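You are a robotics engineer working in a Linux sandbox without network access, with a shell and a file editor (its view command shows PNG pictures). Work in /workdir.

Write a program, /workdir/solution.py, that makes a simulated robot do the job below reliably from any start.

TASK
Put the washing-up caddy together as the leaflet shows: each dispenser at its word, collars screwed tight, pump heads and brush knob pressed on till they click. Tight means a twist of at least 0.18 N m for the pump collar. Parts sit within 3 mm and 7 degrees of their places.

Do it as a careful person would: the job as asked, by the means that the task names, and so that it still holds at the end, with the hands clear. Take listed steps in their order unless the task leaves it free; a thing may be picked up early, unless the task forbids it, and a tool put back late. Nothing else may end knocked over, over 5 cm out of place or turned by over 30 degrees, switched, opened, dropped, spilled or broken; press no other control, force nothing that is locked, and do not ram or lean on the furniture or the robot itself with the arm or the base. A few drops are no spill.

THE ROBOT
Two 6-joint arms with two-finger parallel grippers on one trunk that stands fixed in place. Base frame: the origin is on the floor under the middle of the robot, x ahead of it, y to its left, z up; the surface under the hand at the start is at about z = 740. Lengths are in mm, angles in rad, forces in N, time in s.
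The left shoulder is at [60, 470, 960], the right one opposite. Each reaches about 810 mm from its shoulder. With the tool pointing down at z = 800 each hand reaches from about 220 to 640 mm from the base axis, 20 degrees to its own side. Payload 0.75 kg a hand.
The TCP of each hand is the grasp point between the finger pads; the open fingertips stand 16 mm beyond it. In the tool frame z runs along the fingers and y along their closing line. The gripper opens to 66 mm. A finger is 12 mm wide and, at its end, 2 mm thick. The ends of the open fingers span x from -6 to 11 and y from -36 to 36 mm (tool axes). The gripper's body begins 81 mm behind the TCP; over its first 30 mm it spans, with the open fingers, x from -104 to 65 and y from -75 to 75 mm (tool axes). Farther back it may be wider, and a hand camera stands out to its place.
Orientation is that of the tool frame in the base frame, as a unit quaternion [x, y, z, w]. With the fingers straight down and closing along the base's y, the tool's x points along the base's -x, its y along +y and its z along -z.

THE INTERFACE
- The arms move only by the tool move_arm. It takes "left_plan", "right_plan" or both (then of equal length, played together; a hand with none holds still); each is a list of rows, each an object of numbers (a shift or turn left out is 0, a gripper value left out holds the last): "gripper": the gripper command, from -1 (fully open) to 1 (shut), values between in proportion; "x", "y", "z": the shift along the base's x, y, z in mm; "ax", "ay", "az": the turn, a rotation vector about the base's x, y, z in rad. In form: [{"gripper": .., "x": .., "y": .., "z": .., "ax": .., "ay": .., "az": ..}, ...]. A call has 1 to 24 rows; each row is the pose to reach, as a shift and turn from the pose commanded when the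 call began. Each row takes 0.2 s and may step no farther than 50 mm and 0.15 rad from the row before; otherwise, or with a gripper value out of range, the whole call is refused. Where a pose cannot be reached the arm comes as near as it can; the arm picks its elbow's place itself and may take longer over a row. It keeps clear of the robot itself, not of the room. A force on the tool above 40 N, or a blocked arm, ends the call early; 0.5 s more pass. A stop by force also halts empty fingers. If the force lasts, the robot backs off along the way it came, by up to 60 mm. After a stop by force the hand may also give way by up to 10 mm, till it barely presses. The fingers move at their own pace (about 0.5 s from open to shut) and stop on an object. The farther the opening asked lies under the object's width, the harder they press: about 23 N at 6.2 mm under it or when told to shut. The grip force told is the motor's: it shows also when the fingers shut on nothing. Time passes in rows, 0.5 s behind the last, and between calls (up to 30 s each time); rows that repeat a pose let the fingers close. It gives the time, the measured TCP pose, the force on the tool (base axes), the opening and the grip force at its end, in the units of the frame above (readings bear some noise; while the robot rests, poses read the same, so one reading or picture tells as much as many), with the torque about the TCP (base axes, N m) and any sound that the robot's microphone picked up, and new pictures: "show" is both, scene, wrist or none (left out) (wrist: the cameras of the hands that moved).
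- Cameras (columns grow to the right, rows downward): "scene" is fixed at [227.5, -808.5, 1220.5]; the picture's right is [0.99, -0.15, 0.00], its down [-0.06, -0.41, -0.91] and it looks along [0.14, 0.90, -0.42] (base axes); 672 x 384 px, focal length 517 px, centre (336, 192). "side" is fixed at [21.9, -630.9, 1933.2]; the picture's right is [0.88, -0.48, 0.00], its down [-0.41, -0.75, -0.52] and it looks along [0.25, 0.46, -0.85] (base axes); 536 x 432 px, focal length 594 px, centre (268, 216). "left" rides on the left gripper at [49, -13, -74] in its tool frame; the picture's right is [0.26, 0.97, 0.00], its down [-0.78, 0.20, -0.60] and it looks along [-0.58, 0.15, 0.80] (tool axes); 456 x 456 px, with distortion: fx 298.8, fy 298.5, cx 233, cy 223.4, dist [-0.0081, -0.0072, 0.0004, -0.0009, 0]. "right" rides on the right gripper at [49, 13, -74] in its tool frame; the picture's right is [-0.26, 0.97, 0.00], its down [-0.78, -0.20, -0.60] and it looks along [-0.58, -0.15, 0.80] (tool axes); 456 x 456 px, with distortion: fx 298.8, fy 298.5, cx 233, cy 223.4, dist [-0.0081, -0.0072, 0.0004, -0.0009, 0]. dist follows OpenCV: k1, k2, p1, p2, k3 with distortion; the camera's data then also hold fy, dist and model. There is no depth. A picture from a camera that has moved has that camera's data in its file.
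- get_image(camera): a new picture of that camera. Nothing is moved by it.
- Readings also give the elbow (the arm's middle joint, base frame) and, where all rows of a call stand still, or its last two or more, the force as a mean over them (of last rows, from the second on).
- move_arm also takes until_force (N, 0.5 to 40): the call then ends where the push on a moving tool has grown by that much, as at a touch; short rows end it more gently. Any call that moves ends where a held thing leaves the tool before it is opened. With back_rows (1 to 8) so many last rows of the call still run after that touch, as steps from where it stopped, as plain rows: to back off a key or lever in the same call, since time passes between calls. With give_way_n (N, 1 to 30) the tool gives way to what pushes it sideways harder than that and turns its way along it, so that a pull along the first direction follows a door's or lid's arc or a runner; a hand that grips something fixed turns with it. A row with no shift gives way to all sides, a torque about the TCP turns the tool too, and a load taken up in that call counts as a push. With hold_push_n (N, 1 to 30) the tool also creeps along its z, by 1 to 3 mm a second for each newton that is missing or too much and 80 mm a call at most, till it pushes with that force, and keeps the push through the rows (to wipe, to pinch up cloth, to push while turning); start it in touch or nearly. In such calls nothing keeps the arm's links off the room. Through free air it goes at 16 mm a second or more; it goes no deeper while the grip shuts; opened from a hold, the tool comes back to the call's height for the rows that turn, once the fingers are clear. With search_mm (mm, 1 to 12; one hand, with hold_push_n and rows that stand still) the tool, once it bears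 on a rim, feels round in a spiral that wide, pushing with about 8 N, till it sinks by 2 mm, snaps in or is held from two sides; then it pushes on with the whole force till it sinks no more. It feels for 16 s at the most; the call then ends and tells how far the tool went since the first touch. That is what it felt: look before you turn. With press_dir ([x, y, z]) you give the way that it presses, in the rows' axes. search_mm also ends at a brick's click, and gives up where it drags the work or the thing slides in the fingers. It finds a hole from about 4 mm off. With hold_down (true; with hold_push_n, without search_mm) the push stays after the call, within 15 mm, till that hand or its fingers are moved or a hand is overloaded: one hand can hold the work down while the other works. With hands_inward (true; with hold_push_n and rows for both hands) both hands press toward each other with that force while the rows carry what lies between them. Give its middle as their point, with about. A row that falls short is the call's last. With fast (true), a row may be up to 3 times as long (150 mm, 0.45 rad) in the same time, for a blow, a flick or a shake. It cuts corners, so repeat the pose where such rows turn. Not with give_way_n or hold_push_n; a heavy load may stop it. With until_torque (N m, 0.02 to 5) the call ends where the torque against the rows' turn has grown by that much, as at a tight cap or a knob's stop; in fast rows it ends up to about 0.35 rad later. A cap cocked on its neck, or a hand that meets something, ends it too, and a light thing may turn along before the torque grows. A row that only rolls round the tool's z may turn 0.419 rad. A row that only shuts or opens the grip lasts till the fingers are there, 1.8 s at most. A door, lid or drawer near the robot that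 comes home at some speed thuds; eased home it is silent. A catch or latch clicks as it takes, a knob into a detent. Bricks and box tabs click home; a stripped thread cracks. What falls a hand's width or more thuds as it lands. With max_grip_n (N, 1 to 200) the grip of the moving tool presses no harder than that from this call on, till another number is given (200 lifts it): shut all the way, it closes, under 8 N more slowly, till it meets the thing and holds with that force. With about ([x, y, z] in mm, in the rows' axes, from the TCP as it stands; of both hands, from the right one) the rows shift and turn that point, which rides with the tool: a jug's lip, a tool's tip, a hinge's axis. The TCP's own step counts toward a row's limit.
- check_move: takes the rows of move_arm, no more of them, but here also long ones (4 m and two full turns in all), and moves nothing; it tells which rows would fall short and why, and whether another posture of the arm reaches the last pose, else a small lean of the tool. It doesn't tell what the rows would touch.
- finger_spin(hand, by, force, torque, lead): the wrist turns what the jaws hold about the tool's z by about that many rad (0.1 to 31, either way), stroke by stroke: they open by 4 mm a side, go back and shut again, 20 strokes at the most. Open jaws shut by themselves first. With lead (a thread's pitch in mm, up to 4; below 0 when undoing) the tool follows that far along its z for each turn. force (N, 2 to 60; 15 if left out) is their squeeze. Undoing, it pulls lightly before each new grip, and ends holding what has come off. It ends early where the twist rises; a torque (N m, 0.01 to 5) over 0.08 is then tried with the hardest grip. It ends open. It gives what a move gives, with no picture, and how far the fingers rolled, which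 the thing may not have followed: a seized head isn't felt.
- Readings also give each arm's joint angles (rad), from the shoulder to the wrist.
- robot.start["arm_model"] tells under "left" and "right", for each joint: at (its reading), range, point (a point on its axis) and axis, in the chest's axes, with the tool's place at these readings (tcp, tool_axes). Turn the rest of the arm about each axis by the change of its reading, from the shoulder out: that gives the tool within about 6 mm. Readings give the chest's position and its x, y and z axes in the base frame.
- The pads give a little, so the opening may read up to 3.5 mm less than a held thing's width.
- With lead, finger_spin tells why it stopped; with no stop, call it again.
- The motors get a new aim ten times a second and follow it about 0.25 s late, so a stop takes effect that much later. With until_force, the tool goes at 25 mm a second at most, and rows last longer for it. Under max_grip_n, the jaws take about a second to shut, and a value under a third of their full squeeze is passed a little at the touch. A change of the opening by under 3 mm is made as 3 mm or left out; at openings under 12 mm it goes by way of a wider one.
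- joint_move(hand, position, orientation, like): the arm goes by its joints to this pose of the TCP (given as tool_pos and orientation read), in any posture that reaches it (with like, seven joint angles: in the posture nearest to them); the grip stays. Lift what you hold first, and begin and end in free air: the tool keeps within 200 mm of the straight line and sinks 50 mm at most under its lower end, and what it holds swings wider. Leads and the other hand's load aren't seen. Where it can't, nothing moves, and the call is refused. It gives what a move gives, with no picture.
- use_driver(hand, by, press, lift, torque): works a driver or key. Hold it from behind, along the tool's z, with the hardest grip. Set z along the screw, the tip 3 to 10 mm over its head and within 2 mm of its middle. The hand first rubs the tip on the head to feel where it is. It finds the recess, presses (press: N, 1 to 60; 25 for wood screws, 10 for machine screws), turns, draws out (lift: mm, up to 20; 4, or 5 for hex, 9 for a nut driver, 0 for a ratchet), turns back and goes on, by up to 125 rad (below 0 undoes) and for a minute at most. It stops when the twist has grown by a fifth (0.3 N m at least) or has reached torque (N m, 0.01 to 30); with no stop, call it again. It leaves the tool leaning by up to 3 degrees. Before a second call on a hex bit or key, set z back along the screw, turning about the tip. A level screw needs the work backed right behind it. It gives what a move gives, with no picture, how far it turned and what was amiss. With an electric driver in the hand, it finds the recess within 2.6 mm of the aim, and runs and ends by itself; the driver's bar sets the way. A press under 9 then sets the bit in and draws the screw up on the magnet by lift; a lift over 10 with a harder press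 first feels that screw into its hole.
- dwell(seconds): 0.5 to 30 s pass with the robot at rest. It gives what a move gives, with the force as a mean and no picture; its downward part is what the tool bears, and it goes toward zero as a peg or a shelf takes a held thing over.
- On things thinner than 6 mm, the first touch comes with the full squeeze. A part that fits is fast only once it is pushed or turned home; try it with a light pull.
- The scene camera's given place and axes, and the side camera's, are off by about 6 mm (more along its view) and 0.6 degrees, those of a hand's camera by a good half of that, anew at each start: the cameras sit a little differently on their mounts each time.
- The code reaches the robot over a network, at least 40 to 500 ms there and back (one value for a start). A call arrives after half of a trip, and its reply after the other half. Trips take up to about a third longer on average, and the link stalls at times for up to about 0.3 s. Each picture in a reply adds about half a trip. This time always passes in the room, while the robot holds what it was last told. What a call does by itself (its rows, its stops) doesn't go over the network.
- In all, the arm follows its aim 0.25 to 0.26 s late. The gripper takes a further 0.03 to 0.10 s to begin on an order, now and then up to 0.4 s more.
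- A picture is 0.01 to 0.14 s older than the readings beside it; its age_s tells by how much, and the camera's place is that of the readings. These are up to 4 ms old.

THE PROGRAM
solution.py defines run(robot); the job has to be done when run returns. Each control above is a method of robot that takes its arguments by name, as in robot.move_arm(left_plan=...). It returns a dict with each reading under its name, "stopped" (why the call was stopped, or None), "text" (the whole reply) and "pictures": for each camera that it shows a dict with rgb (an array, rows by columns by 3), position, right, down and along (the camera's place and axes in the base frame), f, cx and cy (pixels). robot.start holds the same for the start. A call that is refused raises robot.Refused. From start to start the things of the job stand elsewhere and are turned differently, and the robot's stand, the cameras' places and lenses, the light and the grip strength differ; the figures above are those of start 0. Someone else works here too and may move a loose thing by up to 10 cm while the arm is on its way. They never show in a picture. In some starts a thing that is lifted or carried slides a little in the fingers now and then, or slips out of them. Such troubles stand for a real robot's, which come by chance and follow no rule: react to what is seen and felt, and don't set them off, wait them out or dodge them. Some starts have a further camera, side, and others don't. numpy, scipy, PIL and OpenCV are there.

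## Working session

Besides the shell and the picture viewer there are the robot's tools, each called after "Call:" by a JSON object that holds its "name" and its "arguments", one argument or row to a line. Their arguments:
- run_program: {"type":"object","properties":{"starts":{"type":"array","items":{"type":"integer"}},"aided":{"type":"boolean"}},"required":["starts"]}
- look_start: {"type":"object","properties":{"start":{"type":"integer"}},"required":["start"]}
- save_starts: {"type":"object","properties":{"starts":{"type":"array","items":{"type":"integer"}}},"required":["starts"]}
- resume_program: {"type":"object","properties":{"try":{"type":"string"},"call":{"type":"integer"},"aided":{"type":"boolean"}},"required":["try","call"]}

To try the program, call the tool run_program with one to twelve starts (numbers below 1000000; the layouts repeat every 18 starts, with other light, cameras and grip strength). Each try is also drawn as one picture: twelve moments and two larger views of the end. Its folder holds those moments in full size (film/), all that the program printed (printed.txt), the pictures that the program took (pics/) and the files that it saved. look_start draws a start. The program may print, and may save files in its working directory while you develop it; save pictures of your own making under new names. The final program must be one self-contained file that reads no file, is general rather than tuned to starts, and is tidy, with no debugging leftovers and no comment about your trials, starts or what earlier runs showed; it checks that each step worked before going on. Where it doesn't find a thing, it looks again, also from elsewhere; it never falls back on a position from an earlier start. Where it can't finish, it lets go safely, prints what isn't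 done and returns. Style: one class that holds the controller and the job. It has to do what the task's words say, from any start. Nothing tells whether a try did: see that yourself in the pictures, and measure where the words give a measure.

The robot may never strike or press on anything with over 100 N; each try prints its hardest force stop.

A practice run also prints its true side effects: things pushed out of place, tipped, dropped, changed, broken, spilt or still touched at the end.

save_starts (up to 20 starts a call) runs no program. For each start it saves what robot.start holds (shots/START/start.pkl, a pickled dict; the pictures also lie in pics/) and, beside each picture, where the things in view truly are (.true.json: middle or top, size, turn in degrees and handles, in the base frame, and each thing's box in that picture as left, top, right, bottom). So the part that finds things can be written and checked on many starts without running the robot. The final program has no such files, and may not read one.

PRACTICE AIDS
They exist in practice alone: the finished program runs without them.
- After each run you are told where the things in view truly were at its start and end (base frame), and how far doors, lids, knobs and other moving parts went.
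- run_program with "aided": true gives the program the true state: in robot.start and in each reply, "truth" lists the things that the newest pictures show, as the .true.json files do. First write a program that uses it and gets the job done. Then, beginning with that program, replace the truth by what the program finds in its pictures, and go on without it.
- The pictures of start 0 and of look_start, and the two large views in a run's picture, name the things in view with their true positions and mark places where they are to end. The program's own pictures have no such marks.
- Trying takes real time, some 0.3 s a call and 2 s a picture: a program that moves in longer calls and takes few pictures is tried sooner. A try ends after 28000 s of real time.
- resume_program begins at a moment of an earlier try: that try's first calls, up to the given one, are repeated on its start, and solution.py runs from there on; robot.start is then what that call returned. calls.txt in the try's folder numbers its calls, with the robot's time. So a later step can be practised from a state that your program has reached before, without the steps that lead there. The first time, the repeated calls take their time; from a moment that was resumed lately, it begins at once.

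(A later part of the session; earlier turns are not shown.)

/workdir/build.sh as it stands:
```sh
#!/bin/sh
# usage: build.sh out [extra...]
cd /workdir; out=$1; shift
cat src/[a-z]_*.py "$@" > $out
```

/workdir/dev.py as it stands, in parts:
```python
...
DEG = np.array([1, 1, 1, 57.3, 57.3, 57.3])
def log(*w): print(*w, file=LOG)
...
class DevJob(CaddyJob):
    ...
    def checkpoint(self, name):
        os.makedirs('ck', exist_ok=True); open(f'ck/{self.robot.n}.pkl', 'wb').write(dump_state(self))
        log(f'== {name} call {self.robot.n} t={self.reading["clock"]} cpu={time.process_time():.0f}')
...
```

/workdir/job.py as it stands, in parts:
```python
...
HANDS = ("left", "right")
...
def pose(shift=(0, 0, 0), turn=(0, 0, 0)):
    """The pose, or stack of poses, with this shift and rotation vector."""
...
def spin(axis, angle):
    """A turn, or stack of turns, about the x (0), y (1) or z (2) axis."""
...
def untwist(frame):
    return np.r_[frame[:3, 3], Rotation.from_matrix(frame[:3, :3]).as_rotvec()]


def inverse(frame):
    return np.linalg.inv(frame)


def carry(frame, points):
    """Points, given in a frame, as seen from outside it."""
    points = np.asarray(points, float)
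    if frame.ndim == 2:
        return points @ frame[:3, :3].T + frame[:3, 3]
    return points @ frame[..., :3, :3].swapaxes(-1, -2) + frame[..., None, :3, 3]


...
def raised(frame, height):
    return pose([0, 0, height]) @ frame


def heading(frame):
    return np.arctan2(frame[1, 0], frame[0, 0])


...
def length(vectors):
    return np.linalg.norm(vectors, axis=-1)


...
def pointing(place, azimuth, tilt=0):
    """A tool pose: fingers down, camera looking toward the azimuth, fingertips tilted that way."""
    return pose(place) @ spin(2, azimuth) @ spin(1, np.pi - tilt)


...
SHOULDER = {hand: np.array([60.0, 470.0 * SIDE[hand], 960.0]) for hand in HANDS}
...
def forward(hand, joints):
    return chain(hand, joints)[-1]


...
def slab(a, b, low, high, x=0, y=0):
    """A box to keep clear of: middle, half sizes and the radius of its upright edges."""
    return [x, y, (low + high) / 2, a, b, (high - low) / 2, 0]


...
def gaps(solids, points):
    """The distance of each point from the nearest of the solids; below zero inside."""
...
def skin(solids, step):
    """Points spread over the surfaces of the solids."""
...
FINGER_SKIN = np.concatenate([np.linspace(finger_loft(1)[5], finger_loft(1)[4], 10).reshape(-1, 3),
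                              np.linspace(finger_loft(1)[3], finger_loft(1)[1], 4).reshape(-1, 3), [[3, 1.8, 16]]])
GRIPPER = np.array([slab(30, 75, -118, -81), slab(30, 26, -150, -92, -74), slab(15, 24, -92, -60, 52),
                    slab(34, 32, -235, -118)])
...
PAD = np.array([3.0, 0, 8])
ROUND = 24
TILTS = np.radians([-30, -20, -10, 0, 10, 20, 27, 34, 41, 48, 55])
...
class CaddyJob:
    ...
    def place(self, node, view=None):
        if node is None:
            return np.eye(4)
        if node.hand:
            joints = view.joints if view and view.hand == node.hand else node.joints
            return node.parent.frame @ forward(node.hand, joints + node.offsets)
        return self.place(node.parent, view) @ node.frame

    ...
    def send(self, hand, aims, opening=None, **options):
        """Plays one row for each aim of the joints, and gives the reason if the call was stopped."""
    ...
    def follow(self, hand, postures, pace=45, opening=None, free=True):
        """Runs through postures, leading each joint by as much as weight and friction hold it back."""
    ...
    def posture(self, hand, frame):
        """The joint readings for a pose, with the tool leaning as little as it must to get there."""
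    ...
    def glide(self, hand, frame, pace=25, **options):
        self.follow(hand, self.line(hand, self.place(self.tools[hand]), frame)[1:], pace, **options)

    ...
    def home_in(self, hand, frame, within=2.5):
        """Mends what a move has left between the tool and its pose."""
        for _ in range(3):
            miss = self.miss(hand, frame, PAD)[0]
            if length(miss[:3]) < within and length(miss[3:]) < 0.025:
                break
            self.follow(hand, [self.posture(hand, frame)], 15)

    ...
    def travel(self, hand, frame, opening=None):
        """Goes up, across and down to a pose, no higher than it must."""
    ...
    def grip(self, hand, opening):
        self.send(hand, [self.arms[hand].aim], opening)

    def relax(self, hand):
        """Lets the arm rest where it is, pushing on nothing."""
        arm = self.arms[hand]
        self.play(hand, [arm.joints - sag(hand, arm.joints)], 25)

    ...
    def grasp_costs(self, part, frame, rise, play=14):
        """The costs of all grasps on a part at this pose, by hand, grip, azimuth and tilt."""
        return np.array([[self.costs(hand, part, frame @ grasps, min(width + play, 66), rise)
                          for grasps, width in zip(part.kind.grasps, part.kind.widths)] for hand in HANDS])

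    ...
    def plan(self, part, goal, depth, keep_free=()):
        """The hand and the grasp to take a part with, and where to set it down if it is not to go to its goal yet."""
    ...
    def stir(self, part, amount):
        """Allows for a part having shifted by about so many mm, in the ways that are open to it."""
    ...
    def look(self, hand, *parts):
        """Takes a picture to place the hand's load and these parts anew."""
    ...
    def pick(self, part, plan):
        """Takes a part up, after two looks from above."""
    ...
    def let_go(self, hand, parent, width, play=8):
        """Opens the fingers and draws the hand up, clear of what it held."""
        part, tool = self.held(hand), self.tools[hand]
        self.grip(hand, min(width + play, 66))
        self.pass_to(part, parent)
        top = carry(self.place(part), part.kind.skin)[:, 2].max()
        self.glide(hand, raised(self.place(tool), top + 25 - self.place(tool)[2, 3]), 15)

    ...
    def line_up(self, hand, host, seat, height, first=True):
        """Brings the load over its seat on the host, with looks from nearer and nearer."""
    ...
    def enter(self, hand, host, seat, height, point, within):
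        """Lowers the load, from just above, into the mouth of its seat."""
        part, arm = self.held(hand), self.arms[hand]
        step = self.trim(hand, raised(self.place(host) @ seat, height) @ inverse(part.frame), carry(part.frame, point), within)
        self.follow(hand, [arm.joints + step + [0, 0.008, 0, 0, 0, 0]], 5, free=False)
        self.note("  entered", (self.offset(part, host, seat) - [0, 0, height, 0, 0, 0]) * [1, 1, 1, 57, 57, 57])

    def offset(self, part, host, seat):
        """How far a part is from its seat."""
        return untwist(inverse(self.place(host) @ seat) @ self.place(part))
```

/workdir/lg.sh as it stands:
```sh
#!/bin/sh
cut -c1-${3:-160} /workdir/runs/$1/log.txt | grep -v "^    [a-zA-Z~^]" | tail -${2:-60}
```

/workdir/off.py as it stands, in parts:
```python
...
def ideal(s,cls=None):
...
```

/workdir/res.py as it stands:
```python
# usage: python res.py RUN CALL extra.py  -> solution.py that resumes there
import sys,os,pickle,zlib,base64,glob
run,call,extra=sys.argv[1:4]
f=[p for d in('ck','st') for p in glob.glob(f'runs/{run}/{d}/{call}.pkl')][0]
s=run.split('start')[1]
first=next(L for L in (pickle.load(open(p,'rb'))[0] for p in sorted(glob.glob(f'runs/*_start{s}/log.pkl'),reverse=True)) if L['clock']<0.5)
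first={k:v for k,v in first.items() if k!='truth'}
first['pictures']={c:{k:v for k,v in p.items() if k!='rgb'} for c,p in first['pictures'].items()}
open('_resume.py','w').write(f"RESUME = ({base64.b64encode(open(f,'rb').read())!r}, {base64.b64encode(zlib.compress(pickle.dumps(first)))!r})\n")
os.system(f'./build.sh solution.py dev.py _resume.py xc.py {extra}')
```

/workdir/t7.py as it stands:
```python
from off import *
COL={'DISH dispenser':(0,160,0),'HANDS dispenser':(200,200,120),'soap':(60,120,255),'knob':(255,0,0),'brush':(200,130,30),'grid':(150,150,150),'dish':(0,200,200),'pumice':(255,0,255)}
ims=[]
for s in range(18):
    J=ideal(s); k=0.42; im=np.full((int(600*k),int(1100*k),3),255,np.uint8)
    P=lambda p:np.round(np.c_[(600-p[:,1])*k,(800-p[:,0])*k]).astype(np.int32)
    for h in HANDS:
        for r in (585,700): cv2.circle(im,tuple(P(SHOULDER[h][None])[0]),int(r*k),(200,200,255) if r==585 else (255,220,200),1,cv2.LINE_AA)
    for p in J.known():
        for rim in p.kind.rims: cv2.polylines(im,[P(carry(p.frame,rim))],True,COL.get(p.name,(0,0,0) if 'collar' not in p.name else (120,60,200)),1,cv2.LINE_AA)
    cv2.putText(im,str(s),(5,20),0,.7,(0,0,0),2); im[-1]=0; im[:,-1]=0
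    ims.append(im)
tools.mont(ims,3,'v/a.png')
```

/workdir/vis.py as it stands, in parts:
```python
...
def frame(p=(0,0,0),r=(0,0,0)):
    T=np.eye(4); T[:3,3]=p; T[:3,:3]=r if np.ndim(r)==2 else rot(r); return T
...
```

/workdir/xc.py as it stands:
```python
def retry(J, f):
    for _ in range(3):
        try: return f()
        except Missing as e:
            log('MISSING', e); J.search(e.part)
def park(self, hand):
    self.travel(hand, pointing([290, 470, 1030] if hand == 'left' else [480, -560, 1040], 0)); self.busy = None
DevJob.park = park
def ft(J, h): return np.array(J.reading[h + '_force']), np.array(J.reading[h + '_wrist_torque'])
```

```bash
cd /workdir; cat >> xc.py <<'E'
def stroke_plan(J, collar, frame):
    costs = J.grasp_costs(collar, frame, 30, 9)[:, 0]
    best = (np.inf,)
    for count in range(3, 12):
        worst = np.max([np.roll(costs, -k, 1) for k in range(count + 1)], 0) + 6 / count
        if worst.min() < best[0]:
            best = (worst.min(), count, *np.unravel_index(worst.argmin(), worst.shape))
    cost, count, side, az, tilt = best
    log('strokes', cost, count, HANDS[side], az, np.degrees(TILTS[tilt]))
    return HANDS[side], collar.kind.grasps[0, az, tilt], count * 2 * np.pi / ROUND
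E
cat > x3.py <<'E'
VERBOSE = False
def experiment(J):
    pump, host, p = J.parts['first pump'], J.parts['HANDS dispenser'], J.parts['first collar']; h = 'left'
    J.relax(h)
    J.let_go(h, host, 32, 12)
    J.stir(p, 1); J.look(h, host, p)
    log('collar', J.offset(p, host, np.eye(4)) * DEG)
    J.checkpoint('released')
    def centre():
        f = J.place(p); return pose(f[:3, 3])
    h, grasp, sweep = stroke_plan(J, p, centre())
    J.travel(h, raised(centre() @ spin(2, sweep) @ grasp, 35), 42)
    J.look(h, host, p)
    J.glide(h, centre() @ spin(2, sweep) @ grasp, 10)
    J.look(h, host, p)
    J.home_in(h, centre() @ spin(2, sweep) @ grasp, 1.5)
    J.checkpoint('ready')
    for k in range(8):
        c = centre()
        J.grip(h, 0); log('width', J.arms[h].opening)
        angles = np.linspace(sweep, 0, 7)
        tight = False
        for a0, a1 in zip(angles, angles[1:]):
            J.follow(h, [J.posture(h, raised(c, -2.5 - 0.5 * (sweep - a)) @ spin(2, a) @ grasp) for a in np.linspace(a0, a1, 3)[1:]], 8, free=False)
            now = J.place(J.tools[h]) @ inverse(c @ spin(2, a1) @ grasp)
            u = untwist(inverse(c @ spin(2, a1)) @ J.place(J.tools[h]) @ inverse(grasp)) * DEG
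            log(k, u, *ft(J, h))
            if abs(ft(J, h)[1][2]) > 0.3: tight = True; break
        J.relax(h)
        J.grip(h, 41)
        J.follow(h, [J.posture(h, c @ spin(2, a) @ grasp) for a in np.linspace(a1, sweep, 9)[1:]], 20)
        J.stir(p, 1); J.look(h, host, p)
        log('collar', J.offset(p, host, np.eye(4)) * DEG)
        J.checkpoint('stroke')
        if tight: break
E
python res.py 018_start0 166 x3.py
```

```text
(no output)
```

Call:
{"name": "resume_program", "arguments": {
  "try": "018_start0",
  "call": 166,
  "aided": true
}}

```text
start 0: the program ran to its end; ended at 476 s after 97 calls; force stops 0; side effects: none; picture: runs/019_start0/film.png
truly, at the start (base frame, mm): caddy base middle [502.0, 9.0, 760.0], turned -86.0 degrees; dish soap dispenser middle [417.0, 367.0, 794.0], turned -117.0 degrees; soap pump middle [520.0, -213.0, 819.0], turned -97.0 degrees; hand soap dispenser middle [321.0, 163.0, 794.0], turned -7.0 degrees; soap pump middle [580.0, -220.0, 819.0], turned -97.0 degrees; drain grid middle [622.0, 303.0, 768.0], turned 131.0 degrees; pumice block middle [385.0, 247.0, 767.0], turned 45.0 degrees; laundry soap bar middle [422.0, -279.0, 767.0], turned 87.0 degrees; brush dish middle [384.0, -178.0, 752.0], turned -21.0 degrees; brush head middle [311.0, -288.0, 764.0], turned -139.0 degrees; pump collar middle [409.0, -14.0, 748.0], turned -70.0 degrees; pump head middle [309.0, 3.0, 750.0], turned 125.0 degrees; pump collar middle [355.0, 88.0, 748.0], turned -33.0 degrees; pump head middle [358.0, -108.0, 750.0], turned -72.0 degrees; brush knob middle [604.0, -117.0, 756.0], turned 68.0 degrees; pump block middle [550.0, -217.0, 776.0], turned -97.0 degrees
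truly, at the end (base frame, mm): caddy base middle [502.0, 9.0, 760.0], turned -86.0 degrees; dish soap dispenser middle [495.0, 117.0, 804.0], turned -176.0 degrees; soap pump middle [500.0, 50.0, 828.0], turned -20.0 degrees; hand soap dispenser middle [500.0, 50.0, 804.0], turned 4.0 degrees; soap pump middle [580.0, -220.0, 819.0], turned -97.0 degrees; drain grid middle [622.0, 303.0, 768.0], turned 131.0 degrees; pumice block middle [385.0, 247.0, 767.0], turned 45.0 degrees; laundry soap bar middle [422.0, -279.0, 767.0], turned 87.0 degrees; brush dish middle [384.0, -178.0, 752.0], turned -21.0 degrees; brush head middle [311.0, -288.0, 764.0], turned -139.0 degrees; pump collar middle [500.0, 50.0, 857.0], turned 87.0 degrees; pump head middle [309.0, 3.0, 750.0], turned 125.0 degrees; pump collar middle [355.0, 88.0, 748.0], turned -33.0 degrees; pump head middle [358.0, -108.0, 750.0], turned -72.0 degrees; brush knob middle [604.0, -117.0, 756.0], turned 68.0 degrees; plate hoop middle [480.0, -645.0, 793.0], turned -90.0 degrees
```

```bash
cd /workdir; ./lg.sh 019_start0 140 150 | grep -v "see \|snap"
```

```text
collar [ -0.31   0.53 103.55  -2.07   0.25 135.13]
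== released call 170 t=297.9 cpu=1
strokes 1.9995502926434978 6 left 18 27.0
== ready call 175 t=308.2 cpu=1
width 30.9
0 [ 0.12 -0.12  0.92 -0.42 -0.01 -0.05] [  9.1 -10.3   1.8] [0.34 0.21 0.07]
0 [-0.17 -0.3   0.87 -0.44 -0.22  0.05] [ 5.8 -7.6  0. ] [0.13 0.08 0.08]
0 [-0.49 -0.35  0.69 -0.6  -0.22  0.24] [ 3.9 -4.4 -0.9] [0.04 0.04 0.03]
0 [-0.24 -1.75  0.93 -0.41 -0.13  0.15] [-10.1   7.3   2.6] [-0.09 -0.19  0.13]
0 [-0.24 -1.63  0.84 -0.54 -0.44  0.54] [-11.    7.2   2.3] [-0.15 -0.12  0.09]
0 [ 0.24 -2.35  0.64 -0.35 -0.22  0.19] [-4.2  2.4  2.2] [ 0.09  0.22 -0.01]
collar [  0.39   0.06 103.34  -1.39  -0.01 135.05]
== stroke call 186 t=329.2 cpu=2
width 30.9
1 [-0.67 -0.15  1.18 -0.3   0.02 -0.23] [  7.7 -10.    2. ] [0.28 0.13 0.12]
1 [-0.67 -0.26  0.98 -0.45 -0.    0.2 ] [ 7.6 -9.5  2.5] [0.21 0.27 0.06]
1 [-0.6  -0.3   1.23 -0.5  -0.12  0.36] [ 7.5 -8.8  1.2] [ 0.15  0.22 -0.01]
1 [-0.48 -1.62  1.3  -0.66 -0.22  0.55] [-10.6   8.9   4.2] [-0.1  -0.13  0.1 ]
1 [-0.6  -1.74  1.24 -0.45 -0.32  0.38] [-10.9   6.6   2.5] [-0.13 -0.06  0.11]
1 [-0.53 -2.26  1.4  -0.39 -0.32  0.81] [-11.8   7.5   3.1] [-0.04  0.04  0.15]
collar [  0.52   0.19 102.57  -1.23  -0.14 135.08]
== stroke call 197 t=350.4 cpu=2
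width 30.9
2 [-1.19 -0.16  1.3  -0.35  0.14  0.27] [  8.6 -10.4   1.5] [0.17 0.28 0.12]
2 [-1.21 -0.05  1.21 -0.32  0.16  0.42] [  8.3 -11.1   1. ] [0.13 0.25 0.06]
2 [-1.64 -0.27  1.1  -0.33  0.21  0.25] [ 9.1 -9.   0.8] [0.07 0.23 0.03]
2 [-1.35 -1.21  1.37 -0.58  0.12  0.66] [-10.1   8.    2.4] [-0.25 -0.08  0.1 ]
2 [-1.69 -2.38  1.37 -0.56 -0.15  0.65] [-10.9   7.    3.4] [-0.18  0.    0.17]
2 [-1.56 -2.76  1.32 -0.73 -0.16  0.59] [-13.    8.8   2.2] [-0.16  0.11  0.23]
collar [  0.36   0.06 101.95  -1.06  -0.13 135.08]
== stroke call 208 t=371.2 cpu=2
width 30.9
3 [-0.95 -0.43  0.54 -0.18 -0.07  0.34] [  8.3 -10.1   2.1] [0.27 0.28 0.13]
3 [-0.71 -0.23  0.51 -0.31  0.18  0.28] [  8.2 -10.    1. ] [0.14 0.24 0.06]
3 [-1.13 -0.51  0.59 -0.32  0.09  0.48] [ 9.3 -9.7  1. ] [0.13 0.25 0.01]
3 [-1.38 -0.64  0.8  -0.46  0.07  0.62] [-8.2  6.1  3.4] [0.02 0.15 0.06]
3 [-1.58 -1.56  0.57 -0.5  -0.04  1.02] [-12.    8.4   4.5] [-0.04  0.09  0.1 ]
3 [-1.35 -1.95  0.89 -0.43 -0.    0.75] [-13.2   8.8   2.8] [-0.07  0.06  0.15]
collar [  0.44   0.01 101.33  -1.01  -0.06 135.08]
== stroke call 219 t=392.1 cpu=2
width 30.9
4 [-0.65 -0.08  1.01 -0.45  0.2   0.31] [  9.5 -10.4   2.9] [0.14 0.21 0.09]
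4 [-0.8  -0.03  0.99 -0.52  0.22  0.27] [ 7.  -7.9  1.9] [0.14 0.24 0.07]
4 [-1.15 -0.54  1.05 -0.7   0.    0.39] [ 8.7 -8.6  1.3] [0.11 0.25 0.01]
4 [-0.81 -0.87  1.11 -0.76 -0.02  0.68] [-10.    8.4   2. ] [-0.15 -0.08  0.09]
4 [-0.87 -1.91  1.04 -0.35 -0.08  1.14] [-11.8   7.3   4.1] [-0.1   0.05  0.14]
4 [-1.57 -2.02  1.18 -0.45 -0.42  0.75] [-12.2   7.9   3.4] [-0.11 -0.05  0.18]
collar [  0.59   0.12 100.71  -0.89  -0.16 135.05]
== stroke call 230 t=413.7 cpu=2
width 30.9
5 [-0.06  1.12  0.31 -0.12 -0.1  -0.06] [ 7.4 -9.7  1.4] [0.22 0.17 0.08]
5 [-0.37  0.71  0.14 -0.15 -0.11  0.37] [ 7.2 -8.3 -0.4] [0.15 0.14 0.1 ]
5 [-0.63  0.5   0.15 -0.15 -0.16  0.42] [ 7.9 -8.3  0.3] [0.12 0.16 0.06]
5 [-1.23 -1.82  0.43 -0.44 -0.33  0.32] [-11.4   7.9   3.9] [ 0.   -0.07  0.06]
5 [-0.83 -2.07  0.65 -0.48 -0.17  0.57] [-11.1   7.2   3.5] [-0.05 -0.05  0.13]
5 [-0.92 -2.04  0.6  -0.59 -0.26  0.7 ] [-12.    7.7   1.5] [-0.15 -0.11  0.17]
collar [  0.56   0.05 100.14  -0.95  -0.16 135.03]
== stroke call 241 t=434.4 cpu=3
width 31.0
6 [-0.16  0.13  0.24 -0.43  0.17  0.06] [ 7.5 -9.4  1.7] [0.09 0.09 0.08]
6 [-0.65  0.03  0.13 -0.52  0.    0.58] [ 7.9 -7.6  1.2] [0.12 0.27 0.07]
6 [-0.89 -0.07 -0.15 -0.34 -0.01  0.24] [ 4.8 -6.7 -0.7] [0.01 0.08 0.02]
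6 [-1.33 -1.71  0.32 -0.6  -0.17  0.64] [-10.7   8.2   3.6] [-0.09  0.02  0.09]
6 [-1.21 -1.98  0.04 -0.54 -0.05  0.56] [-10.5   6.9   2. ] [-0.15 -0.06  0.12]
6 [-1.12 -2.45  0.27 -0.45 -0.09  0.92] [-14.    8.9   2.6] [-0.26  0.09  0.19]
collar [  0.76   0.04  99.4   -0.86  -0.27 135.  ]
== stroke call 252 t=455.1 cpu=3
width 31.0
7 [-0.47 -0.24  0.77 -0.52 -0.19 -0.24] [  8.7 -10.7   2.8] [0.38 0.16 0.1 ]
7 [-0.49 -0.6   0.62 -0.53 -0.15 -0.1 ] [ 7.5 -8.6  1.7] [0.35 0.22 0.05]
7 [-0.91 -0.54  0.72 -0.56 -0.27  0.23] [ 8.4 -9.   1.6] [0.17 0.23 0.04]
7 [-0.79 -1.79  0.82 -0.57 -0.32  0.45] [-7.3  4.6  4.7] [0.02 0.08 0.09]
7 [-1.   -2.09  0.77 -0.48 -0.37  0.7 ] [-11.1   8.6   3.3] [-0.23 -0.01  0.13]
7 [-0.52 -2.27  0.8  -0.53 -0.36  1.1 ] [-9.6  6.7  4.2] [0.01 0.11 0.17]
collar [  0.43  -0.06  98.97  -0.78  -0.2  134.99]
== stroke call 263 t=476.0 cpu=3
```

```bash
cd /workdir; cat > x3.py <<'E'
VERBOSE = False
def experiment(J):
    pump, host, p = J.parts['first pump'], J.parts['HANDS dispenser'], J.parts['first collar']; h = 'left'
    def centre():
        f = J.place(p); return pose(f[:3, 3])
    h, grasp, sweep = stroke_plan(J, p, centre())
    for k in range(5):
        c = centre()
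        J.grip(h, 0); log('width', J.arms[h].opening)
        angles = np.linspace(sweep, 0, 10)
        tight = 0
        for a0, a1 in zip(angles, angles[1:]):
            Q = [J.posture(h, raised(c, -2.5 - 0.4 * (sweep - a)) @ spin(2, a) @ grasp) for a in np.linspace(a0, a1, 3)[1:]]
            J.follow(h, Q, 6, free=False)
            u = untwist(inverse(c @ spin(2, a1)) @ J.place(J.tools[h]) @ inverse(grasp)) * DEG
            F, T = ft(J, h); z = forward(h, J.arms[h].joints)[:3, 2]
            log(k, u, F, T, 'tz', round(float(T @ z), 3), 'lag', np.round(1000 * (J.arms[h].joints - Q[-1])))
            tight += abs(T @ z) > 0.2
            if tight > 2: break
        J.relax(h)
        J.grip(h, 41)
        J.follow(h, [J.posture(h, c @ spin(2, a) @ grasp) for a in np.linspace(a1, sweep, 9)[1:]], 20)
        J.stir(p, 1); J.look(h, host, p)
        log('collar', J.offset(p, host, np.eye(4)) * DEG)
        J.checkpoint('stroke')
        if tight: break
E
python res.py 019_start0 263 x3.py
```

```text
(no output)
```

Call:
{"name": "resume_program", "arguments": {
  "try": "019_start0",
  "call": 263,
  "aided": true
}}

```text
start 0: the program ran to its end; ended at 549 s after 38 calls; force stops 0; side effects: none; picture: runs/020_start0/film.png
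truly, at the start (base frame, mm): caddy base middle [502.0, 9.0, 760.0], turned -86.0 degrees; dish soap dispenser middle [417.0, 367.0, 794.0], turned -117.0 degrees; soap pump middle [520.0, -213.0, 819.0], turned -97.0 degrees; hand soap dispenser middle [321.0, 163.0, 794.0], turned -7.0 degrees; soap pump middle [580.0, -220.0, 819.0], turned -97.0 degrees; drain grid middle [622.0, 303.0, 768.0], turned 131.0 degrees; pumice block middle [385.0, 247.0, 767.0], turned 45.0 degrees; laundry soap bar middle [422.0, -279.0, 767.0], turned 87.0 degrees; brush dish middle [384.0, -178.0, 752.0], turned -21.0 degrees; brush head middle [311.0, -288.0, 764.0], turned -139.0 degrees; pump collar middle [409.0, -14.0, 748.0], turned -70.0 degrees; pump head middle [309.0, 3.0, 750.0], turned 125.0 degrees; pump collar middle [355.0, 88.0, 748.0], turned -33.0 degrees; pump head middle [358.0, -108.0, 750.0], turned -72.0 degrees; brush knob middle [604.0, -117.0, 756.0], turned 68.0 degrees; pump block middle [550.0, -217.0, 776.0], turned -97.0 degrees
truly, at the end (base frame, mm): caddy base middle [502.0, 9.0, 760.0], turned -86.0 degrees; dish soap dispenser middle [495.0, 117.0, 804.0], turned -176.0 degrees; soap pump middle [499.0, 51.0, 827.0], turned -22.0 degrees; hand soap dispenser middle [499.0, 51.0, 804.0], turned 3.0 degrees; soap pump middle [580.0, -220.0, 819.0], turned -97.0 degrees; drain grid middle [622.0, 303.0, 768.0], turned 131.0 degrees; pumice block middle [385.0, 247.0, 767.0], turned 45.0 degrees; laundry soap bar middle [422.0, -279.0, 767.0], turned 87.0 degrees; brush dish middle [384.0, -178.0, 752.0], turned -21.0 degrees; brush head middle [311.0, -288.0, 764.0], turned -139.0 degrees; pump collar middle [499.0, 51.0, 855.0], turned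 -120.0 degrees; pump head middle [309.0, 3.0, 750.0], turned 125.0 degrees; pump collar middle [355.0, 88.0, 748.0], turned -33.0 degrees; pump head middle [358.0, -108.0, 750.0], turned -72.0 degrees; brush knob middle [604.0, -117.0, 756.0], turned 68.0 degrees; plate hoop middle [480.0, -645.0, 793.0], turned -90.0 degrees
```

```bash
cd /workdir; ./lg.sh 020_start0 140 170 | grep -v "see \|snap"
```

```text
strokes 2.0095771431142335 6 left 18 27.0
width 31.0
0 [-0.19 -0.49  0.54 -0.2  -0.19  0.2 ] [  8.  -10.7   1.3] [0.22 0.21 0.12] tz -0.024 lag [ 2. -1. -7. -6.  9.  5.]
0 [-0.26 -0.24  0.35 -0.17 -0.04  0.09] [ 8.6 -9.9  1.5] [0.14 0.16 0.13] tz -0.081 lag [ 1. -4. -2. -3.  4.  3.]
0 [-0.46 -0.2   0.3  -0.53 -0.1   0.32] [ 7.9 -9.5  1.3] [0.18 0.23 0.09] tz -0.059 lag [  3.  -7.   6. -12.  -5.  16.]
0 [-0.43 -0.8   0.44 -0.64 -0.13  0.14] [ 7.8 -8.9  1.4] [0.19 0.21 0.03] tz -0.021 lag [  2.  -8.   7.  -8. -10.   9.]
0 [-0.61 -1.58  0.67 -0.6  -0.23  0.47] [-3.1  2.2  4.4] [0.16 0.23 0.03] tz -0.059 lag [  4.  -6.   2. -11.  -8.  17.]
0 [-0.76 -1.93  0.62 -0.64 -0.16  0.54] [-5.5  3.7  4.6] [0.11 0.14 0.04] tz -0.067 lag [  4.  -7.   4.  -5. -11.  14.]
0 [-0.84 -1.93  0.43 -0.43 -0.35  0.35] [-10.5   5.4   2.1] [-0.27 -0.17  0.1 ] tz -0.055 lag [ 5. -7.  4. -5. -9. 11.]
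0 [-1.11 -2.26  0.68 -0.45 -0.35  0.56] [-10.4   6.7   0.7] [-0.3  -0.01  0.12] tz -0.121 lag [  5. -10.   9.  -2. -13.  12.]
0 [-0.55 -2.54  0.48 -0.48 -0.25  0.65] [-12.3   7.9   2.3] [-0.04 -0.07  0.15] tz -0.101 lag [  4. -10.   9.   2. -13.  11.]
collar [  0.7   -0.01  98.25  -0.81  -0.19 134.97]
== stroke call 277 t=503.3 cpu=1
width 31.0
1 [-0.03  0.14  0.21 -0.16 -0.25  0.14] [  8.3 -11.1   1.6] [0.24 0.21 0.12] tz -0.015 lag [ 3. -2. -4. -6.  9.  4.]
1 [-0.17  0.02  0.01 -0.34 -0.17  0.14] [ 5.6 -9.1  0.6] [0.16 0.15 0.05] tz 0.002 lag [ 3. -5.  2. -9.  1.  9.]
1 [-0.57 -0.04 -0.1  -0.4  -0.22  0.43] [ 7.7 -9.   1.6] [0.2  0.19 0.07] tz -0.025 lag [  5.  -5.   3. -15.  -1.  19.]
1 [-0.52 -0.34 -0.01 -0.48 -0.21  0.05] [ 6.4 -8.4  1. ] [0.11 0.13 0.02] tz -0.017 lag [ 3. -7.  6. -8. -7.  8.]
1 [-0.76 -0.94  0.15 -0.53 -0.36  0.63] [-10.4   8.3   3.2] [-0.08  0.    0.04] tz -0.058 lag [  6.  -7.   6. -17. -10.  24.]
1 [-1.03 -1.49 -0.08 -0.34 -0.33  0.42] [-10.9   7.3   2.7] [-0.05 -0.09  0.12] tz -0.084 lag [  5.  -5.   2. -11.  -7.  17.]
1 [-0.94 -1.52  0.02 -0.63 -0.38  0.72] [-10.5   8.    2.5] [-0.05 -0.04  0.11] tz -0.089 lag [  5. -11.  14.  -4. -20.  15.]
1 [-1.38 -1.81  0.19 -0.53 -0.44  0.4 ] [-11.3   7.8   1.6] [-0.13 -0.18  0.13] tz -0.044 lag [  5. -13.  15.   0. -18.   6.]
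1 [-0.89 -2.24 -0.02 -0.32 -0.22  0.5 ] [-12.9   8.6   1.5] [-0.1  -0.08  0.17] tz -0.113 lag [  4.  -9.   8.   0. -10.  10.]
collar [  0.51   0.03  97.64  -0.73  -0.31 134.96]
== stroke call 291 t=529.6 cpu=2
width 31.0
2 [-0.93  0.01  0.76 -0.44 -0.2   0.14] [  7.2 -11.2   2.7] [0.28 0.2  0.13] tz -0.005 lag [  5.  -3.  -3. -11.   6.  10.]
2 [-0.21  0.21  0.75 -0.32  0.29  0.74] [ 7.2 -9.3  1.5] [0.21 0.16 0.21] tz -0.124 lag [ 2. -7.  4. -6.  0. 19.]
2 [-0.19 -0.38  0.63 -0.32  0.43  1.64] [  8.3 -10.9   2.1] [0.33 0.18 0.35] tz -0.228 lag [  3.  -5.  -1. -12.   4.  40.]
2 [ 0.24 -1.01  0.64 -0.58  0.71  1.89] [ 10.2 -10.8   1.2] [0.26 0.1  0.4 ] tz -0.302 lag [ 1. -7.  4. -8. -7. 42.]
2 [ 0.41 -2.48  0.66 -0.67  0.61  2.01] [-7.1  6.   2. ] [-0.16 -0.27  0.39] tz -0.306 lag [ 2. -3. -3. -8. -7. 44.]
collar [  0.57  -0.03  97.41  -0.74  -0.17 134.97]
== stroke call 301 t=548.3 cpu=2
```

```bash
cd /workdir; cat > x3.py <<'E'
VERBOSE = False
def experiment(J):
    base = J.parts['base']
    pump, host, col, p = J.parts['first pump'], J.parts['HANDS dispenser'], J.parts['first collar'], J.parts['first head']; h = 'left'
    J.glide(h, raised(J.place(J.tools[h]), 70), 15)
    J.look(h, host, col, pump)
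    log('pump', J.offset(pump, host, np.eye(4)) * DEG)
    seat = pose([0, 0, 35]) @ spin(2, heading(inverse(J.place(pump)) @ J.place(base)))
    def f():
        P = J.plan(p, J.place(pump) @ seat, 10); log(P.hand, P.tilt, P.width, P.spot)
        J.pick(p, P); J.look(P.hand); return P.hand
    h = retry(J, f)
    J.checkpoint('picked')
    J.line_up(h, pump, seat, 2)
    J.checkpoint('lined up')
    J.enter(h, pump, seat, 0, [0, 0, 0], 0.7)
    J.checkpoint('entered')
    for z in (-4, -8, -12, -16, -20):
        J.glide(h, raised(J.place(pump) @ seat, z) @ inverse(p.frame), 6, free=False)
        log(z, J.offset(p, pump, seat) * DEG, *ft(J, h))
        if J.offset(p, pump, seat)[2] > z + 6: break
    J.look(h, host)
    log('now', J.offset(p, pump, seat) * DEG, J.offset(p, host, np.eye(4)) * DEG)
    J.checkpoint('x')
    for f in (6, 10, 14, 18):
        J.send(h, [J.arms[h].aim] * 10, hold_push_n=f, press_dir=[0, 0, -1])
        log(f, J.offset(p, pump, seat) * DEG, *ft(J, h), [k for k in J.reading if not k.startswith(('left', 'right'))])
        J.look(h, host)
        log('now', J.offset(p, pump, seat) * DEG, J.offset(p, host, np.eye(4)) * DEG)
E
python res.py 020_start0 301 x3.py
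```

```text
(no output)
```

Call:
{"name": "resume_program", "arguments": {
  "try": "020_start0",
  "call": 301,
  "aided": true
}}

```text
start 0: the program ran to its end; ended at 649 s after 56 calls; force stops 0; side effects: sinkset head1 is still touched; picture: runs/021_start0/film.png
truly, at the start (base frame, mm): caddy base middle [502.0, 9.0, 760.0], turned -86.0 degrees; dish soap dispenser middle [417.0, 367.0, 794.0], turned -117.0 degrees; soap pump middle [520.0, -213.0, 819.0], turned -97.0 degrees; hand soap dispenser middle [321.0, 163.0, 794.0], turned -7.0 degrees; soap pump middle [580.0, -220.0, 819.0], turned -97.0 degrees; drain grid middle [622.0, 303.0, 768.0], turned 131.0 degrees; pumice block middle [385.0, 247.0, 767.0], turned 45.0 degrees; laundry soap bar middle [422.0, -279.0, 767.0], turned 87.0 degrees; brush dish middle [384.0, -178.0, 752.0], turned -21.0 degrees; brush head middle [311.0, -288.0, 764.0], turned -139.0 degrees; pump collar middle [409.0, -14.0, 748.0], turned -70.0 degrees; pump head middle [309.0, 3.0, 750.0], turned 125.0 degrees; pump collar middle [355.0, 88.0, 748.0], turned -33.0 degrees; pump head middle [358.0, -108.0, 750.0], turned -72.0 degrees; brush knob middle [604.0, -117.0, 756.0], turned 68.0 degrees; pump block middle [550.0, -217.0, 776.0], turned -97.0 degrees
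truly, at the end (base frame, mm): caddy base middle [502.0, 9.0, 760.0], turned -86.0 degrees; dish soap dispenser middle [495.0, 117.0, 804.0], turned -176.0 degrees; soap pump middle [505.0, 58.0, 831.0], turned -21.0 degrees; hand soap dispenser middle [503.0, 55.0, 807.0], turned 4.0 degrees; soap pump middle [580.0, -220.0, 819.0], turned -97.0 degrees; drain grid middle [622.0, 303.0, 768.0], turned 131.0 degrees; pumice block middle [385.0, 247.0, 767.0], turned 45.0 degrees; laundry soap bar middle [422.0, -279.0, 767.0], turned 87.0 degrees; brush dish middle [384.0, -178.0, 752.0], turned -21.0 degrees; brush head middle [311.0, -288.0, 764.0], turned -139.0 degrees; pump collar middle [506.0, 60.0, 858.0], turned -119.0 degrees; pump head middle [309.0, 3.0, 750.0], turned 125.0 degrees; pump collar middle [355.0, 88.0, 748.0], turned -33.0 degrees; pump head middle [495.0, 61.0, 898.0], turned -84.0 degrees; brush knob middle [604.0, -117.0, 756.0], turned 68.0 degrees; washing-up caddy leaflet middle [758.0, -12.0, 873.0], turned -86.0 degrees
```

```bash
cd /workdir; ./lg.sh 021_start0 140 250
```

```text
 snap 303 left
  see HANDS dispenser [0.83] 35 [ 0.12 -0.1   0.06  0.01  0.01 -0.27]
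  see first collar [0.78] 99 [ 0.59  0.36 -0.28  0.04 -0.1   0.03]
  see first pump [0.66] 39 [ 1.17 -0.97 -1.25  0.3   0.61 -0.03]
pump [ -0.25  -0.23 110.89  -0.82  -1.54 150.22]
right 0.0 21 [[ -0.5    0.87   0.   320.  ]
 [ -0.87  -0.5    0.   -90.  ]
 [  0.     0.     1.   740.  ]
 [  0.     0.     0.     1.  ]]
 snap 307 right
  see first head [0.69] 87 [ 0.91  0.69 -0.06 -0.11 -0.02 -0.71]
 snap 309 right
  see first head [0.   0.03 0.03] 119 [0. 0. 0. 0. 0. 0.]
MISSING the first head is not where it was
 snap 312 right
 snap 315 right
 snap 317 right
 snap 319 right
first head 0.51
right 0.0 21 [[ -0.5    0.87   0.   320.  ]
 [ -0.87  -0.5    0.   -90.  ]
 [  0.     0.     1.   740.  ]
 [  0.     0.     0.     1.  ]]
 snap 321 right
  see first head [0.69] 89 [-0.22  0.01 -0.19 -0.13 -0.03 -0.61]
 snap 323 right
  see first head [0.72] 119 [-0.47  0.03 -0.2  -0.13 -0.06 -0.18]
  grasp miss [-0.55 -1.34 -1.37 -0.1  -0.02  0.02]
  width 20.0 21 22.9
 snap 327 right
  see first head [0.81] 140 [ 0.59 -0.19  0.35 -1.06 -0.78  2.91]
== picked call 327 t=599.3 cpu=5
 snap 330 right
  see first head [0.73] 140 [ 0.01  0.04 -0.26 -0.12  0.02  0.66]
  see HANDS dispenser [0.   0.   0.95] 11 [-0.46 -0.73  0.66  0.15 -0.02 -1.35]
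  see first pump [0.81] 31 [ 0.04 -0.12  0.07  0.25  0.63 -0.51]
 snap 332 right
  see first head [0.76] 138 [-0.05  0.03  0.   -0.15 -0.03  0.23]
  see HANDS dispenser [0.86] 25 [-0.29  0.33  0.24  0.15  0.09  1.12]
  see first pump [0.69] 39 [-0.12  0.04 -0.09 -0.04  0.13 -0.07]
  off [-7.8   8.12  1.31 17.39 19.09 -0.7 ]
 snap 336 right
  see first head [0.74] 128 [-0.03  0.03  0.01 -0.18 -0.04  0.15]
  see HANDS dispenser [0.85] 28 [-0.43  0.09  0.26  0.01  0.02  0.28]
  see first pump [0.76] 32 [ 0.11  0.04 -0.02  0.04  0.13 -0.  ]
  off [-6.92  6.47 -4.59 17.23 18.75  0.15]
 snap 340 right
  see first head [0.74] 136 [-0.02  0.04 -0.01 -0.43 -0.28  0.11]
  see HANDS dispenser [0.9] 25 [ 0.16 -0.1   0.02  0.01 -0.01  0.05]
  see first pump [0.75] 38 [-0.05  0.06  0.02  0.08 -0.07  0.02]
  off [-6.83  6.31  2.6  17.2  18.38  0.33]
== lined up call 343 t=623.3 cpu=6
  entered [ 0.2   0.59 -2.7  15.67 16.49  0.02]
== entered call 345 t=626.8 cpu=6
-4 [-7.86  7.23 -1.5  17.16 18.11  0.39] [-10.8 -12.3  -0.7] [ 0.16 -0.23 -0.04]
-8 [-8.12  7.15 -5.16 17.2  18.3   0.22] [7.4 9.4 8.9] [-0.23  0.13  0.05]
-12 [-8.89  7.87 -4.83 17.06 18.16  0.15] [ -8.8 -10.3   2.2] [ 0.23 -0.09  0.  ]
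 snap 349 right
  see first head [0.75] 128 [-0.04 -0.14  0.04  0.49  0.32  0.05]
  see HANDS dispenser [0.37 0.71] 37 [ 2.44  2.28  2.36 -1.07  0.14  0.56]
now [-4.19  5.01 -6.89 17.82 19.3  -0.57] [  4.6    3.18 138.87  30.96   0.43 -88.47]
== x call 349 t=632.8 cpu=6
6 [-5.46  6.43 -6.92 18.34 19.79 -0.51] [4.2 5.9 9.9] [-0.26  0.2  -0.01] ['stopped', 'text', 'clock', 'chest position', 'chest axes', 'truth', 'pictures']
 snap 351 right
  see first head [0.76] 128 [-0.13  0.01  0.05  0.34  0.2   0.06]
  see HANDS dispenser [0.75] 33 [ 0.71  0.26  0.2  -0.33  0.09 -0.06]
now [-4.66  5.67 -6.93 18.69 20.28 -0.48] [  5.25   3.59 138.83  32.4    0.56 -88.18]
10 [-5.11  6.44 -6.72 18.97 20.56 -0.51] [ 4.6  4.1 11.2] [-0.24  0.18 -0.04] ['stopped', 'text', 'clock', 'chest position', 'chest axes', 'truth', 'pictures']
 snap 353 right
  see first head [0.78] 130 [-0.07  0.    0.05  0.03  0.04 -0.09]
  see HANDS dispenser [0.74] 34 [ 0.44  0.    0.16 -0.23  0.11 -0.12]
now [-4.67  5.82 -6.67 19.06 20.84 -0.47] [  5.38   3.55 139.08  33.13   0.72 -88.08]
14 [-5.87  7.07 -6.64 19.69 21.48 -0.4 ] [ 3.2  4.2 15.3] [-0.28  0.24 -0.01] ['stopped', 'text', 'clock', 'chest position', 'chest axes', 'truth', 'pictures']
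 snap 355 right
  see first head [0.73] 128 [-0.05  0.01  0.12 -0.25 -0.21 -0.05]
  see HANDS dispenser [0.72] 33 [ 0.57  0.23  0.27 -0.15  0.12 -0.06]
now [-5.23  6.38 -6.67 19.62 21.47 -0.37] [  5.91   4.1  139.08  34.07   0.78 -87.84]
18 [-7.67  8.21 -6.29 20.43 22.33 -0.31] [ 0.3  1.4 19.6] [-0.26  0.23  0.  ] ['stopped', 'text', 'clock', 'chest position', 'chest axes', 'truth', 'pictures']
 snap 357 right
  see first head [0.71] 128 [-0.13  0.11  0.15 -0.75 -0.6  -0.26]
  see HANDS dispenser [0.62 0.68] 32 [ 1.01  0.78  0.43 -0.64  0.23 -0.26]
now [-5.71  6.85 -6.48 20.22 22.75 -0.2 ] [  6.35   4.54 139.26  35.53   1.31 -87.45]
```

```bash
cd /workdir; export OMP_NUM_THREADS=1 OPENBLAS_NUM_THREADS=1; cat > t13.py <<'E'
from off import *
for s in range(18):
    J=ideal(s); b=J.parts['base'].frame
    G=[carry(b,[x,0,0]) for x in(-108,-42)]
    P=[J.parts[n].frame[:3,3] for n in('first pump','second pump')]
    d=lambda p,h:int(length((p-SHOULDER[h])[:2]))
    print(s,'pumps',[(int(p[0]),int(p[1]),d(p,'left'),d(p,'right')) for p in P],'goals',[(d(p,'left'),d(p,'right')) for p in G])
E
python t13.py; python t7.py >/dev/null 2>&1; ls -la v/*.png | tail -5; cat t7.py | tail -3
```

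```text
0 pumps [(520, -213, 823, 526), (580, -220, 864, 576)] goals [(559, 730), (606, 681)]
1 pumps [(475, -186, 776, 502), (535, -181, 805, 556)] goals [(450, 782), (490, 725)]
2 pumps [(455, -170, 752, 496), (514, -178, 791, 539)] goals [(572, 804), (542, 858)]
3 pumps [(446, -373, 927, 398), (503, -356, 937, 457)] goals [(619, 645), (668, 597)]
4 pumps [(494, -334, 913, 454), (554, -330, 940, 513)] goals [(607, 720), (648, 668)]
5 pumps [(421, -263, 817, 416), (477, -286, 863, 455)] goals [(728, 467), (676, 518)]
6 pumps [(562, -275, 898, 538), (620, -290, 944, 588)] goals [(588, 650), (639, 601)]
7 pumps [(511, -200, 807, 525), (570, -204, 845, 575)] goals [(545, 707), (590, 653)]
8 pumps [(441, -242, 807, 444), (499, -227, 823, 501)] goals [(544, 727), (590, 676)]
9 pumps [(498, -234, 829, 497), (551, -263, 882, 532)] goals [(574, 744), (610, 687)]
10 pumps [(501, -234, 830, 500), (561, -232, 862, 554)] goals [(704, 555), (660, 609)]
11 pumps [(490, -360, 934, 443), (547, -341, 945, 503)] goals [(619, 645), (668, 597)]
12 pumps [(557, -217, 847, 557), (615, -202, 871, 616)] goals [(725, 556), (673, 601)]
13 pumps [(520, -229, 836, 519), (573, -256, 888, 555)] goals [(557, 718), (606, 671)]
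14 pumps [(545, -202, 828, 554), (604, -210, 870, 602)] goals [(561, 794), (599, 742)]
15 pumps [(525, -245, 852, 516), (585, -245, 887, 571)] goals [(550, 724), (594, 671)]
16 pumps [(614, -282, 934, 585), (666, -311, 988, 626)] goals [(610, 704), (655, 655)]
17 pumps [(528, -126, 757, 580), (583, -149, 810, 613)] goals [(482, 785), (521, 728)]
-rw-r--r-- 1 agent agent 2701643 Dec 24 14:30 v/s_011_start4.png
-rw-r--r-- 1 agent agent 2601272 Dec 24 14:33 v/s_011_start5.png
-rw-r--r-- 1 agent agent 2516978 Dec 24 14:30 v/s_011_start6.png
-rw-r--r-- 1 agent agent 2792941 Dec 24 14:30 v/s_011_start8.png
-rw-r--r-- 1 agent agent 2652518 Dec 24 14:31 v/s_011_start9.png
    cv2.putText(im,str(s),(5,20),0,.7,(0,0,0),2); im[-1]=0; im[:,-1]=0
    ims.append(im)
tools.mont(ims,3,'v/a.png')
```

```bash
cd /workdir; export OMP_NUM_THREADS=1 OPENBLAS_NUM_THREADS=1; cat > t14.py <<'E'
from off import *
fine=skin(GRIPPER,8)
def pts(w):
    f=FINGER_SKIN+[0,w/2,0]; return np.r_[f,f*[1,-1,1]]
fing=np.array([slab(6,18,0,16,3),slab(12,25,-20,0,2),slab(21,34,-45,-20),slab(28,38,-81,-45,5)])
S=np.r_[GRIPPER,fing]
for gt in (45,55,65):
  print('giver',gt,' rel az 60..180')
  G=pointing([0,0,-22],0,np.radians(gt))@pose(-PAD)
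  for tt in (-30,-15,0,10,20,30,40,50):
    row=[]
    for az in range(60,181,15):
        T=pointing([0,0,24],np.radians(az),np.radians(tt))@pose(-PAD)
        row.append(gaps(S,carry(inverse(G)@T,np.r_[fine,pts(26)])).min())
    print('  ',tt,np.round(row))
E
python t14.py
```

```text
giver 45  rel az 60..180
   -30 [-23. -21. -19. -22. -22. -30. -23. -30. -28.]
   -15 [-23. -20. -25. -22. -19. -19. -17. -29. -28.]
   0 [-20. -22. -21. -22. -20. -22. -25. -23. -22.]
   10 [-19. -21. -22. -24. -26. -23. -23. -22. -22.]
   20 [-20. -23. -25. -19. -17. -18. -17. -16. -13.]
   30 [-25. -20. -15. -11.  -9.  -8.  -7.  -6.  -3.]
   40 [-20. -13.  -9.  -8.  -7.  -6.  -4.  -2.   0.]
   50 [-20. -13.  -8.  -9.  -8.  -7.  -5.  -3.   0.]
giver 55  rel az 60..180
   -30 [ -6.  -5.  -6. -22. -24. -21. -18. -26. -28.]
   -15 [-10. -16. -23. -23. -23. -22. -23. -23. -22.]
   0 [-24. -23. -23. -24. -25. -19. -21. -21. -22.]
   10 [-23. -23. -24. -25. -18. -10. -14. -14. -13.]
   20 [-23. -24. -25. -15.  -6.  -1.  -1.  -1.  -0.]
   30 [-24. -26. -10.  -2.  -1.   0.   2.   3.   5.]
   40 [-24. -14.  -3.  -2.  -2.  -1.   1.   4.   6.]
   50 [-15.  -8.  -2.  -2.  -2.  -1.   1.   3.   6.]
giver 65  rel az 60..180
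   -30 [  4.   3.  -5. -19. -24. -22. -23. -24. -26.]
   -15 [ -0. -10. -15. -20. -25. -23. -17. -24. -22.]
   0 [-15. -18. -16. -18. -17. -10.  -8. -13. -13.]
   10 [-25. -19. -16. -14.  -7.  -1.   3.   2.   4.]
   20 [-25. -19. -13.  -7.   2.   6.   7.   8.  10.]
   30 [-25. -17. -10.   3.   4.   6.   7.   9.  11.]
   40 [-26. -15.   3.   3.   3.   5.   7.   9.  11.]
   50 [-23.  -0.   3.   3.   3.   4.   6.   9.  12.]
```

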